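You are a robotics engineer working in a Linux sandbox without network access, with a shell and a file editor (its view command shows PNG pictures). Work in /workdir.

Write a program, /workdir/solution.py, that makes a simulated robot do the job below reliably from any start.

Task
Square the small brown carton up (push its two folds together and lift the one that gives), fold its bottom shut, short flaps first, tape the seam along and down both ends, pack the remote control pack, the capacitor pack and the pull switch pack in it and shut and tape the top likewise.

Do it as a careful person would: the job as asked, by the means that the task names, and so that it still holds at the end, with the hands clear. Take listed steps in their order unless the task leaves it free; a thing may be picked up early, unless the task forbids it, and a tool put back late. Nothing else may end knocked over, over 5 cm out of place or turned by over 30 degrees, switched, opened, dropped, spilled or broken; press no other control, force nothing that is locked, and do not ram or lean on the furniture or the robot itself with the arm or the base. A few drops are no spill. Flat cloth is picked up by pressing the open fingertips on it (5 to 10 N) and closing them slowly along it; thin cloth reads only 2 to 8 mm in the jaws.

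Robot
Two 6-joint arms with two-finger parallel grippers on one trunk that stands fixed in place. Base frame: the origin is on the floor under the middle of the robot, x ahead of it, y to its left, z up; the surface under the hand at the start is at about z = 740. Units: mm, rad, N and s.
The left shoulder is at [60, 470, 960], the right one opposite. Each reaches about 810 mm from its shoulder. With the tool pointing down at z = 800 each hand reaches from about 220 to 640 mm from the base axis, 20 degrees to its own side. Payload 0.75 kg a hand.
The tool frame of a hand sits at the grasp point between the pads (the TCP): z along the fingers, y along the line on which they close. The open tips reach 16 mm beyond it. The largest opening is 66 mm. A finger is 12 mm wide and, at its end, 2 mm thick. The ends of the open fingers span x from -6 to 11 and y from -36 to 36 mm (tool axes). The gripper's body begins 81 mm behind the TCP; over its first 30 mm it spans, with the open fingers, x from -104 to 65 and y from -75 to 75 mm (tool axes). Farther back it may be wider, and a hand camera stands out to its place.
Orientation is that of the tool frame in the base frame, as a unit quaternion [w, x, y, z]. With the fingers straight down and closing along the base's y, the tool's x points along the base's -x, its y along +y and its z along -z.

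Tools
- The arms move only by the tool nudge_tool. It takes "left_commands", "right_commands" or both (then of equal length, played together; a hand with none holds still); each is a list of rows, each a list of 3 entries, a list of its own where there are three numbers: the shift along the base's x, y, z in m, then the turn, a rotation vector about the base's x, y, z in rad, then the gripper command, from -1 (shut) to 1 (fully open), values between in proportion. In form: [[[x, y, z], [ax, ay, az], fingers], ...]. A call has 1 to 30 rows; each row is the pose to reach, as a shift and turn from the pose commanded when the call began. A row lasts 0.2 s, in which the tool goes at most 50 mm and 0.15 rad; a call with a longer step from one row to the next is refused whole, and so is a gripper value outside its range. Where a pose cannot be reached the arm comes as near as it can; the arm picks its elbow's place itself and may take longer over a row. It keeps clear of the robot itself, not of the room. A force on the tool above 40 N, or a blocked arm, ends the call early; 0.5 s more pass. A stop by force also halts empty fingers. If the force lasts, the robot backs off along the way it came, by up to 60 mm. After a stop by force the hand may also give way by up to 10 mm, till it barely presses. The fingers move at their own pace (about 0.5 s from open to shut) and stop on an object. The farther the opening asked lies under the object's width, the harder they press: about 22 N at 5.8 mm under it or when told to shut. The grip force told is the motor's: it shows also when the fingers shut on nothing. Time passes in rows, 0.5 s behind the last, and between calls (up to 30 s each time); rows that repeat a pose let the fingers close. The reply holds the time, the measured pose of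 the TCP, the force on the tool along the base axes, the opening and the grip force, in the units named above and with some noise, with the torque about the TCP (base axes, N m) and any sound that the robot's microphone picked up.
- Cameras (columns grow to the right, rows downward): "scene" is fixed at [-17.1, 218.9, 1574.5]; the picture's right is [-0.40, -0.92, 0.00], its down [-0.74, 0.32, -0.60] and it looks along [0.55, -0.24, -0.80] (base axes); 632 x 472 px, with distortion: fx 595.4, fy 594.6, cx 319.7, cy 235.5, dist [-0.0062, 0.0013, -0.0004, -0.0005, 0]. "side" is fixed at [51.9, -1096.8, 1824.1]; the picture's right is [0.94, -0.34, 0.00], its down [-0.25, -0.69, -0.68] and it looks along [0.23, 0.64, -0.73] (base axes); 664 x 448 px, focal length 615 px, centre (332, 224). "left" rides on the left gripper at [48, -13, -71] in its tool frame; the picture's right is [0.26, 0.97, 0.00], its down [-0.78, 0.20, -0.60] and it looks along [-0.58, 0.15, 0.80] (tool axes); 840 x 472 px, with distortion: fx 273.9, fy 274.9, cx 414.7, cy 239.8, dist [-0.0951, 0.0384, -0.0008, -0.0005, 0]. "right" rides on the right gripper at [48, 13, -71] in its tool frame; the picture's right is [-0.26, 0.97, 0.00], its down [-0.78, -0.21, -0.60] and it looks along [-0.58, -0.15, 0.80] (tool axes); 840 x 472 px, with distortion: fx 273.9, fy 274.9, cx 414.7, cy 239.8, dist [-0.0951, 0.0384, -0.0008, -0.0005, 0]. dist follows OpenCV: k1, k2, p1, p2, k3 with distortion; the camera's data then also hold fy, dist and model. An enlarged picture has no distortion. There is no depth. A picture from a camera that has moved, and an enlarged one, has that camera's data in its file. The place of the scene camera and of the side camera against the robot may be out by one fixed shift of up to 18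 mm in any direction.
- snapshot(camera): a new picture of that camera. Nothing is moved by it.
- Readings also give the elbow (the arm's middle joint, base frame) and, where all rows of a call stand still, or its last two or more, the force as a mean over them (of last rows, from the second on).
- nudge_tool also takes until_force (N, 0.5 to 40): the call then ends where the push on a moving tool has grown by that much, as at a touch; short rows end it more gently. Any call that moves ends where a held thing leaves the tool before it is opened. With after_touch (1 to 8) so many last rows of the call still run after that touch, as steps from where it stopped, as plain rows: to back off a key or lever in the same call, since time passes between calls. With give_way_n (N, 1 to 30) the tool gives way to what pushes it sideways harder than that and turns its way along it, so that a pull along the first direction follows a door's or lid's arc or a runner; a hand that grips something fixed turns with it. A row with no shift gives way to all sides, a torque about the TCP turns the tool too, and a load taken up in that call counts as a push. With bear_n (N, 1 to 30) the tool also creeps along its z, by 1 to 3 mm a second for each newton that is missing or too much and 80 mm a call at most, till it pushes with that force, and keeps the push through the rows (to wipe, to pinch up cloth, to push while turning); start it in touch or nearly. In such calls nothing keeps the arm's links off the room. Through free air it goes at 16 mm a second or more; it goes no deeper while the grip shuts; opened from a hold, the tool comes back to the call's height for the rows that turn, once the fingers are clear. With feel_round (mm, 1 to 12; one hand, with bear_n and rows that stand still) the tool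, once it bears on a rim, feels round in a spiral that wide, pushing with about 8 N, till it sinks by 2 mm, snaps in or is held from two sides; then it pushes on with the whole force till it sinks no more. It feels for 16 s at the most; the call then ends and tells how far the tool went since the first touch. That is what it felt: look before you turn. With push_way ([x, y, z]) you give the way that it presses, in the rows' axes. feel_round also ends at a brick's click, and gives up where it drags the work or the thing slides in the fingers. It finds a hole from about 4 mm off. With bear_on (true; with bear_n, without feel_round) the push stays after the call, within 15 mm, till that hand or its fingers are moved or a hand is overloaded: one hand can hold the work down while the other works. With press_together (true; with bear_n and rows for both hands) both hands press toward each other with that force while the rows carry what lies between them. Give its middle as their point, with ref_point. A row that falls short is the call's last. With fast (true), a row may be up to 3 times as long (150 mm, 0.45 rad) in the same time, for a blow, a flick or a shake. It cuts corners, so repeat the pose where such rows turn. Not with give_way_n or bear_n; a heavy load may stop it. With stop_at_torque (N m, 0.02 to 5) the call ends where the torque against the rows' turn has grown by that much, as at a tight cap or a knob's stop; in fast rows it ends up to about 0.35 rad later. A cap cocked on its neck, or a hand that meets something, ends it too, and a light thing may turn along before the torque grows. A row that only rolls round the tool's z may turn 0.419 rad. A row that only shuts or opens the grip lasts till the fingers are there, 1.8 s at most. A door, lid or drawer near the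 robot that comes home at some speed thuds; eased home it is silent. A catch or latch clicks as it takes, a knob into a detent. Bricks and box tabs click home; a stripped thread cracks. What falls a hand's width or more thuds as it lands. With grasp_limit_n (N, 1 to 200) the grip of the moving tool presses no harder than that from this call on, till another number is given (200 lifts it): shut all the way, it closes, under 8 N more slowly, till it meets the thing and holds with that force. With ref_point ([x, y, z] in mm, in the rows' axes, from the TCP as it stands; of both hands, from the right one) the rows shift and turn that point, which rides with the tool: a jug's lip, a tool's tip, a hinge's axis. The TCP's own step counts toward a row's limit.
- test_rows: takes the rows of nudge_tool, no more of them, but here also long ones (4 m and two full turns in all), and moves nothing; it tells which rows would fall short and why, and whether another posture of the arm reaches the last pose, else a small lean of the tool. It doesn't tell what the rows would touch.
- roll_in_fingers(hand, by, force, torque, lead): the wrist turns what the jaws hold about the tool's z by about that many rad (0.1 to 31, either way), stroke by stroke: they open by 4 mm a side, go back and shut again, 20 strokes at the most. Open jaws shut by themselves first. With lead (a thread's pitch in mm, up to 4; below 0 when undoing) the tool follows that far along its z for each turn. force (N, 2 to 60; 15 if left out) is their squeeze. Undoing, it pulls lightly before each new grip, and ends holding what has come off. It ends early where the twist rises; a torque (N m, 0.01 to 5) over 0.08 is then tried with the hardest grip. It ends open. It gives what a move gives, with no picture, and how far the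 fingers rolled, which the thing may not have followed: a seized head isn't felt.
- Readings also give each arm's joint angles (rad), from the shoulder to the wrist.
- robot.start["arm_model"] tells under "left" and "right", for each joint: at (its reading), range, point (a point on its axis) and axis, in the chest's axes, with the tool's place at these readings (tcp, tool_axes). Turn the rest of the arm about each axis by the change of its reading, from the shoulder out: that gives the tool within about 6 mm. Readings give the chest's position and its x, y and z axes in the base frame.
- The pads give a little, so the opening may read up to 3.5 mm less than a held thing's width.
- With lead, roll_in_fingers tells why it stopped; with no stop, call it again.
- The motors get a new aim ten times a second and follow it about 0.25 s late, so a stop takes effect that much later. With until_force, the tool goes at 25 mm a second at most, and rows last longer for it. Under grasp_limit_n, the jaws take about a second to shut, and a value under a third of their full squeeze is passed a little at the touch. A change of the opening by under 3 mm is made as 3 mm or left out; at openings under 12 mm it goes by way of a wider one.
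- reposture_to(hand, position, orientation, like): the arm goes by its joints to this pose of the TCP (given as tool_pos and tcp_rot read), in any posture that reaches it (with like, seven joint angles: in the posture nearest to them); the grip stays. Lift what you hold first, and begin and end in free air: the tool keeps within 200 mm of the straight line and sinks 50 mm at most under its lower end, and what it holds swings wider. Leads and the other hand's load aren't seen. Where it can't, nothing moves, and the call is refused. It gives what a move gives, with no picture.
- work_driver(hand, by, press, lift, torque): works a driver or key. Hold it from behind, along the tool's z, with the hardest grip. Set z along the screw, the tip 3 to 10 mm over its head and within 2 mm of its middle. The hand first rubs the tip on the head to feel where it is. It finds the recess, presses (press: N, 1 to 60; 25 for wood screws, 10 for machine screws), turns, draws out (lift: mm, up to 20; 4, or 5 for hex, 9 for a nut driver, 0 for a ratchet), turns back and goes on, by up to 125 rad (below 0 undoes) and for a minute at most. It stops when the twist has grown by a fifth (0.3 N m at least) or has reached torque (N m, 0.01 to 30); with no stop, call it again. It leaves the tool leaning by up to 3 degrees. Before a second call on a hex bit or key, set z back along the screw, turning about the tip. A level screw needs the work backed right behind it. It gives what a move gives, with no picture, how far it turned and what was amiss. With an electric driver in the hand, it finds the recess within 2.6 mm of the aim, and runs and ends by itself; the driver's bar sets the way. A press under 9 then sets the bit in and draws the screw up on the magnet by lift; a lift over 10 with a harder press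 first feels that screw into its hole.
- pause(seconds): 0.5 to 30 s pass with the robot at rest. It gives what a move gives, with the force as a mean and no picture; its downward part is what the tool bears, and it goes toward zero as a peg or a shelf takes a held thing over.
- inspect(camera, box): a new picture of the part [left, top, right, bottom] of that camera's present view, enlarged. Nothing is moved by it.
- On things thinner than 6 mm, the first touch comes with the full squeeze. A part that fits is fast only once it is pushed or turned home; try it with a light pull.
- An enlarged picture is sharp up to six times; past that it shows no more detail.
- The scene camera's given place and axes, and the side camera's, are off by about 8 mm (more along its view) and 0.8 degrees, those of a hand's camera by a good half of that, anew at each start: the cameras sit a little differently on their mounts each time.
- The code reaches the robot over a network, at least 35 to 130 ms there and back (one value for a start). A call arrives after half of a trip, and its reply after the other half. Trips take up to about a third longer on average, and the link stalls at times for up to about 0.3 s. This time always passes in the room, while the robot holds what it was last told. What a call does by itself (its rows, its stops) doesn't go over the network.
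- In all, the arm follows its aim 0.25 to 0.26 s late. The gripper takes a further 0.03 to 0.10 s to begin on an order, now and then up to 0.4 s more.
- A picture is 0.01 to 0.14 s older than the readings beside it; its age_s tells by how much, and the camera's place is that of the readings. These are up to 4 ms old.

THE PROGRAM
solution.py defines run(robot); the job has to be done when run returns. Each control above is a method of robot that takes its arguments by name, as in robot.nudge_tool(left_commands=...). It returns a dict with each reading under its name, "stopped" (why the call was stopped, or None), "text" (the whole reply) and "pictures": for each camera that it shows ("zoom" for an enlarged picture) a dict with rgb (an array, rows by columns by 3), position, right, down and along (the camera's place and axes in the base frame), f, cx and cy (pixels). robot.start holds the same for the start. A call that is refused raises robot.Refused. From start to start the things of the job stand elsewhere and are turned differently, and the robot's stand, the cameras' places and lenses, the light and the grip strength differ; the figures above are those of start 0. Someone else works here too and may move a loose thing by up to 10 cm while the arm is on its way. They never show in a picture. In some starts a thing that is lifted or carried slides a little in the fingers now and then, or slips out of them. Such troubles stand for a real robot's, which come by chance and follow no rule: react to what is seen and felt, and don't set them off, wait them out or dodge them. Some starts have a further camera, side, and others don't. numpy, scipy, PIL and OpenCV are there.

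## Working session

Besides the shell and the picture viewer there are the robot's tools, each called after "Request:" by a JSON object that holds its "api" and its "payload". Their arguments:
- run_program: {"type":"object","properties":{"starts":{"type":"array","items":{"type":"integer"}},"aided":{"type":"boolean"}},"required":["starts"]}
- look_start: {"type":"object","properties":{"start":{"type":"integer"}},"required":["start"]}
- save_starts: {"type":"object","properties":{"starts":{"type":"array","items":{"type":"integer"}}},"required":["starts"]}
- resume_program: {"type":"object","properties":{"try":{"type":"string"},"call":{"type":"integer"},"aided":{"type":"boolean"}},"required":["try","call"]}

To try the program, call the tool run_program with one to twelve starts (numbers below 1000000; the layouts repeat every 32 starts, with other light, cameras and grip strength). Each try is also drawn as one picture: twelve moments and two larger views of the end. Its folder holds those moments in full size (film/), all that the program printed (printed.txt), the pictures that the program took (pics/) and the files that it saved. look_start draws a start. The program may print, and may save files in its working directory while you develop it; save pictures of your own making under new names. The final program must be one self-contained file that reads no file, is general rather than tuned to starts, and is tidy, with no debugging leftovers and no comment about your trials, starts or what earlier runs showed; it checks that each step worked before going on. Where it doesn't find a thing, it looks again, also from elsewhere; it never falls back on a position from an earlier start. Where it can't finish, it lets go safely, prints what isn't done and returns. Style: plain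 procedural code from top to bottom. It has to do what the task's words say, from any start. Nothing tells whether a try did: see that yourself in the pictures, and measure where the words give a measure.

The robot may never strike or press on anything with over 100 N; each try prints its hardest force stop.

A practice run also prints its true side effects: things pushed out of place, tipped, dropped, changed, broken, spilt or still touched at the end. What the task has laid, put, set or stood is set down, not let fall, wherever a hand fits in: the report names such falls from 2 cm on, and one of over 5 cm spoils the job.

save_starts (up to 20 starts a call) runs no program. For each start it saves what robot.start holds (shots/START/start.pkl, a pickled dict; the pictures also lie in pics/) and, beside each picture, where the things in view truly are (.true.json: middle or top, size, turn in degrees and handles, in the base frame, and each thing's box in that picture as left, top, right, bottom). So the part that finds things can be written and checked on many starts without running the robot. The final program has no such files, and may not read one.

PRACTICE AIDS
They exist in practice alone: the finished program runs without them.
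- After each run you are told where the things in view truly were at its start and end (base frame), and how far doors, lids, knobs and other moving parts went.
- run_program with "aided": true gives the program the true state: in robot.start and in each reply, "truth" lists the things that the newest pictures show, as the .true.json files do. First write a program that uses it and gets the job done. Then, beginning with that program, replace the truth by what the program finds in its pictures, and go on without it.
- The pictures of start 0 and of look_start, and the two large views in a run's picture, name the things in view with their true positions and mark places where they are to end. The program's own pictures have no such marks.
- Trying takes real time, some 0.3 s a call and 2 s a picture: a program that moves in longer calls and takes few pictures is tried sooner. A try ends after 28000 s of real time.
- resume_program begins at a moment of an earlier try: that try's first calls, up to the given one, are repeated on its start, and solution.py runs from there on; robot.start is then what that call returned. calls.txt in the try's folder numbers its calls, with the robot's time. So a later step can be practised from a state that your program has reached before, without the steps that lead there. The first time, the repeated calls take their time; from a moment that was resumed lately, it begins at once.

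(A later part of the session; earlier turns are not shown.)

```bash
cd /workdir; cat src/p4_tape.py
```

```text
# ---------------------------------------------------------------- the tape gun

ROLLER = V(139.5, -47.5, 0)    # in the gun's axes
PINCH = V(3, 0, 12)            # where the fingertips bear, in the tool's axes
GUN_WEIGHT = 3.4
STAND = blocks(((STAND_FRONT - 200, 0, 735), 0, (200, 600, 98)))
HELD_GUN = blocks(((-90, -16.5, 0), 0, (63, 10, 15)), *[((35, 9, 0), by, (53.8, 7.1, 24)) for by in range(0, 180, 15)])


def gun_in_hand(swung, grasp):
    """The gun's middle and axes in the tool's axes, hanging by that angle from a grasp point on its handle."""
    axes = np.array([[cosd(swung), 0, sind(swung)], [0, -1, 0], [sind(swung), 0, -cosd(swung)]]).T
    return -axes @ grasp, axes


def carry_gun(middle, axes):
    STATE['gun'] = middle, axes
    ARM['left'].update(push_at=middle + axes @ ROLLER, load=GUN_WEIGHT, load_at=middle + axes @ V(25, 0, -5))


def gun_pose(roller, way, forward_by):
    """The left hand's pose with the roller at a point, the nose down and the handle leaning along `way`."""
    middle, axes = STATE['gun']
    nose, axle = -Z * cosd(forward_by) - way * sind(forward_by), np.cross(Z, way)
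    gun = np.column_stack([nose, np.cross(axle, nose), axle])
    R = gun @ axes.T
    return roller - gun @ ROLLER - R @ middle, R


def gun_grasp(place, up=0):
    nose = heading(place[2])
    side = np.cross(Z, nose)
    return V(*place[:2], TABLE + 23 + up) - nose * 43 - side * 16.5, frame(-Z, -side)


def held_gun_outline(view, shape):
    """The handle's and the roll's outline, and the near rim of the roll's face."""
    block, local, _ = outline(view, shape, 10)
    rim = [[heading(a + by) * r + (125, 25.5, 24) for by, r in ((-5, 54), (5, 54), (0, 53))]
           for a in range(120, 225, 10)]
    return np.r_[block, [0] * len(rim)], np.vstack([local, rim]), np.arange(len(block) + len(rim)) < len(block)


def see_gun_in_hand():
    """Finds how the gun hangs in the left hand: how far swung, where gripped, how twisted and pried."""
    def hanging(x):
        middle, axes = gun_in_hand(x[0], V(x[1], -17, x[2]))
        askew = rotvec(axes @ np.radians([x[3], 0, x[4]]))
        return askew @ middle, askew @ axes

    def model(x, view):
        middle, axes = hanging(x)
        return moved(HELD_GUN, arm['R'] @ axes, O, arm['p'] + arm['R'] @ middle)

    def fit(guess):
        return refine([view], model, V(*guess, 0), V(.8, 6, 4, 1.5, .3), V(1, -1, 0), (24, 12, 6, 3), held_gun_outline)
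    arm, view = ARM['left'], dict(snapshot('left'), hidden=False)
    guesses = (48, -52, -13, -1), (48, -40, -10, -1), (48, -62, -15, -1), (41, -50, 10, -1), (48, -50, -12, -8)
    x, met, _ = max(map(fit, guesses), key=lambda result: result[1])
    if met < .3 or x[2] > 3:
        raise RuntimeError('the tape gun does not hang in the hand as it should')
    carry_gun(*hanging(x))


def lies_on_plate(place):
    return gun_frame(place)[1][2, 2] > cosd(12)


def take_gun():
    """Takes the gun by its handle, lightly at first, so that it swings nose down against the hand."""
    for attempt in range(4):
        place = find_thing(GUN, STATE['things'][GUN], 130, ['left'])
        if not lies_on_plate(place):
            STATE['gun_astray'] = True
            break
        swing('left', *gun_grasp(place, 150), .6)
        go('left', gun_grasp(place, 70))
        settle('left')
        seen = fit_gun([snapshot('left')], place, 20, 0)
        if seen is None or norm(wrap(seen - place)[:3]) > 10:
            shift('left', Z * 150)
            continue
        go('left', gun_grasp(seen), step=12)
        settle('left')
        set_grip('left', -1, 2, grasp_limit_n=13)
        if not 12 < ARM['left']['opening'] < 29:
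            set_grip('left', .6)
            shift('left', Z * 200)
            continue
        STATE.setdefault('gun_home', seen)
        STATE['gun'] = gun_in_hand(0, V(-42, -16.5, -7))
        shift('left', Z * 135, step=12)
        set_grip('left', -1, 3, grasp_limit_n=200)
        shift('left', Z * 100, step=20)
        see_gun_in_hand()
        go('left', gun_pose(V(400, 330, 900), Y, 0), by_joints=True)
        return
    raise RuntimeError('the tape gun could not be taken')


def put_gun_back():
    """Sets the gun's nose on the table where it lay and lowers the handle about it."""
    def handle(angle, up=0):
        return nose_tip + Z * up + turn(np.cross(Z, nose), angle) @ (Z * 21 - nose * 195), R
    place = STATE['gun_home']
    nose, R = heading(place[2]), gun_grasp(place)[1]
    nose_tip = gun_grasp(place, -22)[0] + nose * 190
    arm, beside = ARM['left'], gun_pose(V(400, 330, 930), Y, 0)
    roller = arm['aim_p'] + arm['aim_R'] @ arm['push_at']
    if roller[1] < 290:
        clear = STATE['carton']['middle'][2] + 145
        go('left', (*drawn_in('left', arm['aim_p'] + Z * max(0, clear - roller[2]), arm['aim_R']), None, O), step=15)
        go('left', gun_pose(V(370, 280, max(clear, 930)), Y, 0), by_joints=True)
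    go('left', (*beside, None, O), by_joints=True)
    go('left', handle(45, 60), by_joints=True)
    go('left', handle(45, 10), step=12)
    ARM['left'].update(push_at=O, load=1.5)
    go('left', handle(45), handle(39), handle(29), step=8, grasp_limit_n=13)
    ARM['left'].update(load=0)
    go('left', handle(20), handle(10), handle(0), step=8, dwell=1)
    set_grip('left', .5, 2, grasp_limit_n=200)
    del STATE['gun']
    STATE['things'][GUN] = place.copy()
    shift('left', Z * 150)


def gun_is_home():
    """Whether the gun lies where it belongs; one that has slipped from the hand is sought."""
    if STATE.get('gun_astray'):
        home, guess = STATE['gun_home'], STATE['things'][GUN]
        place = find_thing(GUN, guess, 220)
        if norm(place[:2] - guess[:2]) > 100:
            place = find_thing(GUN, place, 160)
        STATE['gun_astray'] = (not lies_on_plate(place) or norm(place[:2] - home[:2]) > 35
                               or abs(wrap(place[2] - home[2])) > 18)
    return not STATE.get('gun_astray')


def slide_gun(place, others):
    """Slides the gun out into the open under a fingertip; one that is on edge is laid over to its roomier side."""
    def room_to_fall(side):
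        points = np.vstack([top, middle + V((-150, -16, 0), (-90, -16, 0), ROLLER) @ axes.T])
        fallen = points + (side - Z) * (points[:, 2:] - TABLE) + (side + Z) * 29
        return min(clearance(fallen, others), fallen[0, 0] - STATE['edge'], 20) - 5 * side @ axle

    def merit(R):
        poses = [(point - R @ TIP, R) for point in (tip, tip + way, tip + Z * 60)]
        if not all(within_reach('left', *pose) for pose in [*poses, drawn_in('left', poses[0][0] + Z * 170, R)]):
            return -np.inf
        return min(20, *[clearance(hand_points(*pose, -1), [*others, handle]) for pose in poses]) - 30 * R[2, 2]
    middle, axes = gun_frame(place)
    axle, handle, top = axes[:, 2], moved(blocks(GUN_HANDLE), axes, O, middle), middle + axes @ V(35, 9, 0) + Z * 53
    if abs(axle[2]) < .5:
        way = max((axle, -axle), key=room_to_fall) * (70, 70, 0)
        tip = top + way / 7
    else:
        way = np.r_[np.clip((320, 340) - place[:2], -80, 80), 0]
        tip = middle + axes @ V(20, 0, 26 if axle[2] > 0 else -30)
    R = max((lean(heading(to), by) for to, by in grid(range(0, 360, 30), (0, 15, 30))), key=merit)
    p = tip - R @ TIP
    swing('left', *drawn_in('left', p + Z * 170, R), -1)
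    go('left', (p + Z * 15,))
    settle('left')
    expect()
    go('left', (p,), (p, None, None, -Z * 10), step=5, dwell=1)
    go('left', (p + way, None, None, unit(way) * 4 - Z * 10), step=10, dwell=1)
    go('left', (*drawn_in('left', p + way + Z * 170, R), None, O))


def fetch_gun(carton, attempt):
    """Raises a gun that is amiss by its handle's end, pinched so that it hangs, and lays it down at home.

    A grasp is: how far behind the gun's middle, the hand's roll, its way round the handle, its lean aside, and its
    lean once the gun hangs. The gun goes down with its nose trailing, for the roller would run off under a push.
    """
    def raising(grasp, share, up=0):
        behind, roll, round_by, aside, hanging = grasp
        R = axes @ ry(round_by) @ turn(X, aside) @ rz(roll)
        R = rotvec(logrot(rotvec(upright) @ axes @ ry(90 + hanging) @ rz(roll) @ R.T) * share) @ R
        pinched = middle + axes @ ROLLER + rotvec(upright * .85 * share) @ axes @ (V(-behind, -16.5, 0) - ROLLER)
        return pinched + Z * up - R @ PINCH, R

    def trailing(grasp, by, up=3):
        R, length = lean(heading(home[2]), .65 * by, grasp[1]), grasp[0] + 150 + by / 2
        pinched = V(150 + 1.3 * by - length * cosd(by), -16.5, 29 * cosd(by) + length * sind(by) + up)
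        return V(*home[:2], TABLE) + rz(home[2]) @ pinched - R @ PINCH, R

    def ways(grasp):
        p, R = raising(grasp, 0)
        stages = ([(V(*p[:2], max(p[2] + 70, 930)) - R[:, 2] * 70, R)],
                  [raising(grasp, share, 8) for share in (.1, .2, .4, .6, .8, 1)] + [raising(grasp, 1, 50)],
                  [trailing(grasp, 70, 30)] + [trailing(grasp, by) for by in range(70, -1, -10)])
        return [[drawn_in('left', *pose) for pose in stage] for stage in stages]

    def merit(grasp):
        p, R = raising(grasp, 0)
        if R[2, 2] > -.6 or not all(within_reach('left', *pose) for pose in sum(ways(grasp), [(p, R)])):
            return -np.inf
        hand = np.vstack([hand_points(p - R[:, 2] * back, R, .5) for back in (0, 20, 40, 80)])
        room = min(clearance(hand, others), 3 * clearance(hand, [handle]) - 9, 14)
        return room - (abs(grasp[0] - 100) + 2 * abs(grasp[3]) + abs(grasp[4]) / 4) / 12 - 12 * (1 + R[2, 2])
    place, home = STATE['things'][GUN], STATE['gun_home']
    middle, axes = gun_frame(place)
    handle, upright = moved(blocks(GUN_HANDLE), axes, O, middle), unit(np.cross(Z, axes[:, 0])) * np.arccos(-axes[2, 0])
    others = obstacles(GUN) + [carton['shape'], STAND, blocks((BENCH - Z * 50, 0, (600, 900, 50)))]
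    grasp = max(grid((85, 100, 115), (0, 180), range(-30, 211, 15), (-28, -14, 0, 14, 28), (-25, 0, 25)), key=merit)
    if merit(grasp) < 0 or attempt % 4 == 3:
        slide_gun(place, others)
        return
    (p, R), (above, up, down) = raising(grasp, 0), ways(grasp)
    swing('left', *above[0], .5)
    go('left', (p - R[:, 2] * 60,))
    settle('left')
    go('left', (p,), step=12)
    settle('left')
    set_grip('left', -1, 2, grasp_limit_n=13)
    expect()
    if not 12 < ARM['left']['opening'] < 34:
        raise RuntimeError('the fingers missed the tape gun')
    ARM['left'].update(load=GUN_WEIGHT / 2, load_at=O)
    go('left', *up[:-1], step=15, by_joints=True)
    ARM['left'].update(load=GUN_WEIGHT)
    go('left', up[-1], step=15, grasp_limit_n=200)
    go('left', down[0], step=20, by_joints=True)
    ARM['left'].update(load=GUN_WEIGHT / 4)
    STATE['things'][GUN] = home.copy()
    go('left', *down[1:], step=12, dwell=1, by_joints=True)
    ARM['left'].update(load=0)
    set_grip('left', .3, 2)
    shift('left', Z * 150)


def pressing_pose(carton, along, across, up, press=0, forward=0, turned=38, by=25):
    """The open right hand over the carton's top."""
    R = lean(rz(turned) @ carton['along'], by, 180)
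    tip = carton['middle'] + carton['along'] * along + carton['across'] * across + Z * (57 + up)
    return tip - R @ TIP, R, 1, carton['along'] * forward - Z * press


def roller_pose(seam, along, up, forward_by, push=0, press=0):
    """The left hand's waypoint with the roller at a place in the carton's axes, set right by what was found amiss.

    It allows for the soft wrist, which lets the roller drift aside, and for the arm's reach.
    """
    drift = np.interp(along, (-126, -100, 60, 100, 125), (np.interp(up, (4, 50, 82), (0, -3.5, -6)), -4, -3.5, -.5, .5))
    point = seam['middle'] + rz(seam['yaw']) @ (V(along, -drift, up) + seam['amiss'])
    while forward_by > 60 and not within_reach('left', *gun_pose(point - Z * 3, seam['along'], forward_by)):
        forward_by -= 1
    return (*gun_pose(point, seam['along'], forward_by), None, seam['along'] * push - Z * press)


def roller_place(seam):
    return (ARM['left']['p'] + ARM['left']['R'] @ ARM['left']['push_at'] - seam['middle']) @ rz(seam['yaw'])


def roll(seam, *stations, step=8, dwell=0):
    go('left', *[roller_pose(seam, *station) for station in stations], step=step, dwell=dwell)


def tape_near_end(seam, held):
    """Rolls the tape up the near end. It rips where it is laid; if it doesn't, the roller tries a little aside."""
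    def against(*stations, step=8):
        both(*[(roller_pose(seam, along, up, 0, push), holding_pose(held, 0, 20, max(0, push - 1.5)))
               for along, up, push in stations], step=step, dwell=1)
    amiss, aside, low = seam['amiss'], seam['amiss'][1], 13 if seam['kind'][1] else 6
    roll(seam, (-145, low, 0), step=20)
    settle('left')
    for push, more in ((6, 0), (7, 8), (7, -8), (9, 0)):
        STATE['heard'], amiss[:2] = '', (0, aside + more)
        against((-140, low, 0), (-128, low, 0), (-126, low, 5))
        amiss[0] = np.clip(roller_place(seam)[0] + 126, -10, 12)
        against((-126, low, push), (-126, 28, push), (-126, 50, push), step=6)
        if 'rip' in STATE['heard']:
            against((-126, 70, 5), (-125, 82, 3))
            amiss[0] = 0
            return
        against((-142, 45, 0), (-142, low, 0), step=12)
    raise RuntimeError('the tape did not stick')


def tape_along(seam, held):
    """Rolls the tape along the seam; the right hand makes way and then presses down behind the roller."""
    roll(seam, (-108, 80, 3, 1), (-102, 68, 4, 1, 5), (-85, 66, 4, 2, 7))
    if roller_place(seam)[0] < -92:
        roll(seam, (-95, 82, 4, 1), (-85, 68, 4, 1, 5), (-75, 66, 4, 2, 7))
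    if roller_place(seam)[0] < -92:
        raise RuntimeError('the roller did not get onto the flaps')
    go('right', holding_pose(held, 25), pressing_pose(seam, 80, -120, 90, turned=25, by=42), step=15)
    roll(seam, (-40, 66, 12, 2, 6), (0, 66, 15, 2, 6), (40, 66, 20, 2, 6), (75, 66, 30, 2, 6))
    go('right', pressing_pose(seam, 60, -140, 90, turned=25, by=42), pressing_pose(seam, -70, -120, 60, by=30),
       *[pressing_pose(seam, -80, -20, up, press) for up, press in ((25, 0), (0, 0), (0, 20))], step=20)


def tape_far_end(seam):
    """Rolls on till the roller drops over the edge, then down the far end, and tips the blade onto the tape.

    The gun lies nearly level for it, so that the wall does not pry it out of the fingers.
    """
    def against(up, forward_by, push, press=0, step=4):
        seam['amiss'][0] = roller_place(seam)[0] - 125
        both((roller_pose(seam, 125, up, forward_by, -push, press), pressing_pose(seam, -80, -20, 0, 20, .8 * push)),
             step=step, dwell=1)
    level = 81 if seam['kind'][1] else 86
    roll(seam, (84, 66, 50, 2, 6), (92, 64, level, 2, 5), dwell=1)
    top = roller_place(seam)[2]
    for along in range(104, 141, 6):
        roll(seam, (along, top, level, 0, 4.5 if along < 108 else 3), step=4, dwell=1)
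        if roller_place(seam)[2] < top - 6:
            break
    roll(seam, (roller_place(seam)[0] + 5, 48, level, 0, 2), step=4, dwell=1)
    for up, push in ((45, 3), (36, 4.5), (24, 5), (12, 5)):
        against(up, level, push, 1.5)
        seam['amiss'][1] -= .4
    STATE['heard'] = ''
    for forward_by in (55, 44, 38, 32, 26):
        if 'snap' not in STATE['heard']:
            against(16, forward_by, 5, step=8)


def run_tape(carton, held, aside):
    """Rolls the tape up the near end, along the seam and down the far end, and cuts it there.

    `held` is the carton as it stood when the right hand took over its flaps.
    """
    seam = dict(carton, amiss=V(0, aside, 0))
    way = gun_pose(V(295, 200, carton['middle'][2] + 100), heading(55), 0), roller_pose(seam, -130, 100, 3)
    go('left', *[drawn_in('left', *pose[:2]) for pose in (*way, roller_pose(seam, -150, 65, 3))])
    see_gun_in_hand()
    tape_near_end(seam, held)
    tape_along(seam, held)
    tape_far_end(seam)
    roll(seam, (165, 30, 30), (175, 80, 30), step=15)
    go('right', pressing_pose(carton, -80, -20, 0), pressing_pose(carton, -80, -20, 25), step=12)
    withdraw(60, 50)


def is_taped(carton):
    """Whether the flaps are shut and the tape runs along the seam and down both ends."""
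    if carton['flaps'].min() < 70:
        return False
    c, t = carton['middle'], carton['along']
    views = [look_from(h, V(*(c + SIDE[h] * (t * 250 + carton['across'] * 80))[:2], 1070).clip(230 * X - 999 * Y),
                       c + SIDE[h] * t * 80, Z) for h in HANDS]
    seam = taped_points(sum(views, []), carton, c + Z * 54 + np.linspace(-100, 100, 11)[:, None] * t)
    ends = [taped_points(view, carton, c + SIDE[h] * t * 113.5 + V(40, 30, 22, 10)[:, None] * Z)
            for h, view in zip(HANDS, views) if view]
    return len(ends) == 2 and seam.sum() >= 9 and np.all(ends)


# ---------------------------------------------------------------- packing

# For each pack: its place in the carton (along, across) and how hard it may be gripped.
PACKING = {'remote control pack': (25, -32, 14), 'capacitor pack': (60, 33, 11), 'pull switch pack': (-37, 33, 11)}


def pack_grasp(name, place, h, by, outward, skew, off):
    """A grasp across a pack, `off` from its middle, the hand leaning `by` along it and `outward` across it."""
    along = heading(wrap(place[2] + SIDE[h] * 50, 180) - SIDE[h] * 50)
    far_side = np.sign(np.cross(along, V(*place[:2], 0) - SHOULDER[h])[2])
    askew = rz(far_side * skew) @ along
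    R = turn(askew, far_side * outward) @ lean(askew, by)
    height = max(size_of(name, place)[2] - 24, 9 + 33 * sind(outward) * cosd(by))
    return V(*place[:2], TABLE + height) - along * off - R @ TIP, R


def pack_release(name, carton, h, off):
    along, across, _ = PACKING[name]
    t = -SIDE[h] * carton['along']
    R = turn(carton['along'], 12 * np.sign(across)) @ lean(t, 22)
    return carton['middle'] + t * (along - off - 6) + carton['across'] * across + Z * .75 * (PACKS[name][2] - 38), R


def best_grasp(name, place, carton):
    """The merit and the figures of the grasp on a pack that is best within reach and clear of all else."""
    others, options = obstacles(name) + [carton['shape']], []
    offs = {'remote control pack': (10, 22, 34), 'capacitor pack': (12,), 'pull switch pack': (-20,)}[name]
    for h in HANDS if name == 'remote control pack' else ('right',):
        for by, outward, skew, off in grid((22, 30, 37), (0, 7, 13), (0, 12), offs):
            p, R = pack_grasp(name, place, h, by, outward, skew, off)
            reach = max(wrist_reach(h, *pose) for pose in ((p, R), (p + Z * 60, R), pack_release(name, carton, h, off)))
            options.append((12 - max(0, reach - 572) / 2 - (by + 2 * outward + skew + off - offs[0] - 22) / 10,
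                            h, by, outward, skew, off))
    best = (-np.inf,)
    for merit, *grasp in sorted(options, reverse=True):
        if merit > best[0]:
            p, R = pack_grasp(name, place, *grasp)
            room = min(clearance(hand_points(p + d, R), others) for d in (O, Z * 30, Z * 60, R @ Z * -35, R @ Z * -80))
            best = max(best, (merit - max(0, 12 - room), *grasp))
    return best


def packing_place(name, carton):
    """Where the carton, its long flaps spread, leaves most room to take a pack; where it stands, if that will do."""
    def merit(place):
        spread = carton_at(*place, 90, (-77, 0, -77, 0), *carton['kind'])
        bother = 2 * (not is_at(carton, place)) + norm(place[:2] - (335, 10)) / 60
        return best_grasp(name, STATE['things'][name], spread)[0] - bother
    xs = [max(x, STATE['edge'] + 70) for x in (300, 330)]
    return max([*grid(xs, np.arange(-50, 71, 30), [90]), V(*carton['fit'][:2], 90)], key=merit)


def is_packed(name, carton):
    """Whether a pack is in the carton. One that is neither there nor known on the table is sought."""
    if name in STATE['things']:
        return False
    for aside in (-60, -130):
        views = look_from('right', V(carton['middle'][0], carton['middle'][1] + aside, 1120), carton['middle'], Z + Y)
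        if any(shows_pack(view, carton, name) for view in views):
            return True
    place = find_thing(name, V(*STATE['last_held'][:2], 90, FLAT), 170)
    if np.all(np.abs((V(*place[:2], 0) - carton['middle']) @ rz(carton['yaw']))[:2] < (LONG / 2, WIDE / 2)):
        del STATE['things'][name]
    return name not in STATE['things']


def grip_pack(name, h, p, R, width):
    go(h, (p - R[:, 2] * 45, R))
    settle(h)
    for back in (12, 0):
        go(h, (p - R[:, 2] * back,), step=12)
        if ARM[h]['force'][2] > 10:
            raise RuntimeError('the fingers came down on the ' + name)
    settle(h)
    set_grip(h, -1, 2, grasp_limit_n=PACKING[name][2])
    if abs(ARM[h]['opening'] - width) > 8:
        raise RuntimeError('the fingers missed the ' + name)
    del STATE['things'][name]
    STATE['pack'] = h, p, R, width


def lay_down(name, carton):
    """Takes a pack that stands on end by its top and tips it on the table, well past its balance."""
    def hold(spot, yaw, tipped, thick):
        height = (size[2] - 20) * cosd(tipped) + thick / 2 * sind(tipped)
        return V(*spot, TABLE + height), lean(heading(yaw), 55 - tipped)

    def merit(pose, *more_points):
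        p, R = pose
        room = clearance(np.vstack([hand_points(p, R), hand_points(p + Z * 70, R), *more_points]), others)
        too_far = max(0, wrist_reach(h, p + Z * 50, R) - 580) + 100 * (not within_reach(h, p, R))
        return min(room, 20) - too_far - norm(p[:2] - place[:2]) / 15
    h, place, others = 'right', STATE['things'][name], obstacles(name) + [carton['shape']]
    size = size_of(name, place)
    side = max(range(4), key=lambda k: merit(hold(place[:2], place[2] + 90 * k, 0, 0)) + 4 * (k % 2))
    p, R = hold(place[:2], place[2] + 90 * side, 0, 0)
    laid = grid((-30, 0, 30), np.linspace(-.6, .6, 5) * size[2], [-25])
    ends = [hold(place[:2] + d, 80, 60, size[side % 2]) for d in grid(range(-140, 1, 20), range(-100, 61, 20))]
    q, Q = max(ends, key=lambda end: merit(end, end[0] + laid))
    swing(h, *drawn_in(h, p + Z * 170 - R[:, 2] * 45, R), 1)
    grip_pack(name, h, p, R, size[1 - side % 2])
    go(h, (p + Z * 50,), (q + Z * 50, Q), step=12)
    settle(h)
    go(h, (q,), step=10)
    let_go_of_pack()
    go(h, (q + Z * 50, Q, 1), drawn_in(h, q + Z * 170, Q), step=20)
    park(h)


def stroke_pack(name, carton, h):
    """Draws a pack along under the shut fingertips: into reach or, if it stands on its side, till it topples."""
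    def pose(tip, press=0):
        leans = [lean(out, by) for by in range(20, 64, 2)]
        R = min(leans, key=lambda R: max(overreach(h, tip - R @ HEEL, R), -14))
        return tip - R @ HEEL, R, -1, -Z * press

    def merit(stroke):
        tip, d = stroke
        hand = [hand_points(*pose(tip + d + Z * up)) for up in (0, 40, 80)]
        room = clearance(np.vstack([body + d / 2, body + d, *hand]), others)
        return 3 * min(room, 12) - max(0, norm((top + d - SHOULDER[h])[:2]) - 640) / 2 - norm(d) / 10
    place, others = STATE['things'][name], obstacles(name) + [carton['shape']]
    size, axes = size_of(name, place), rz(place[2])
    top = V(*place[:2], TABLE + size[2])
    body = top + (grid(*[np.linspace(-.5, .5, 5)] * 2, [-.5]) * size) @ axes.T
    out = unit((top - SHOULDER[h]) * (1, 1, 0))
    if place[3] == ON_SIDE:
        strokes = [(top + d * (size[1] / 2 - 8), d * 42 - Z * 8) for d in (axes[:, 1], -axes[:, 1])]
    else:
        strokes = [(top - axes @ (out @ axes * size) / 4, d) for d in grid(range(-80, 0, 20), range(-60, 61, 20), [0])]
    tip, pull = max(strokes, key=merit)
    swing(h, *pose(tip + Z * 170 - out * 60)[:3])
    go(h, pose(tip + Z * 70 - out * 20), pose(tip + Z * 14), step=20)
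    settle(h)
    STATE['things'][name] = V(*(place[:2] + pull[:2]), place[2], FLAT)
    go(h, pose(tip), pose(tip, 6), step=3, dwell=1)
    go(h, pose(tip + pull / 2, 6), pose(tip + pull, 6), step=7, dwell=1)
    go(h, pose(tip + pull + Z * 25), pose(tip + pull + Z * 180), step=15)
    park(h)
    find_thing(name, STATE['things'][name], 130)


def pack(name, carton):
    """Sets a pack from the table into the carton, flat, so that the short flaps can be bent in over it."""
    place = STATE['things'][name]
    _, h, *grasp = best_grasp(name, place, carton)
    p, R = pack_grasp(name, place, h, *grasp)
    if place[3] == ON_SIDE or max(wrist_reach(h, p + Z * up, R) for up in (0, 60)) > 585:
        return stroke_pack(name, carton, h)
    above = drawn_in(h, p + Z * 170 - R[:, 2] * 70, R)
    swing(h, *above, 1)
    go(h, (p - R[:, 2] * 80,))
    settle(h)
    seen = fit_pack(name, [snapshot(h)], place, 20, [FLAT])
    if seen is None or norm(seen - place) > 14:
        go(h, above)
        park(h)
        seen = find_thing(name, place, 130)
        if norm(seen - place) > 8 or seen[3] != place[3]:
            return
        swing(h, *above, 1)
    STATE['things'][name] = seen
    p, R = pack_grasp(name, seen, h, *grasp)
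    grip_pack(name, h, p, R, size_of(name, seen)[1])
    q, Q = pack_release(name, carton, h, grasp[3])
    shift(h, Z * 60, step=12)
    go(h, drawn_in(h, V(p[0] - 30, p[1] + SIDE[h] * 10, 965), R), drawn_in(h, q + Z * 185, Q), (q + Z * 70,), step=22)
    settle(h)
    expect(carton)
    go(h, (q,), step=10)
    let_go_of_pack()
    go(h, (q + Z * 70,), drawn_in(h, q + Z * 165, Q), step=20)


def let_go_of_pack():
    h, _, _, width = STATE.pop('pack')
    STATE['last_held'] = ARM[h]['p']
    set_grip(h, (width + 7) / 33 - 1, 2)
```

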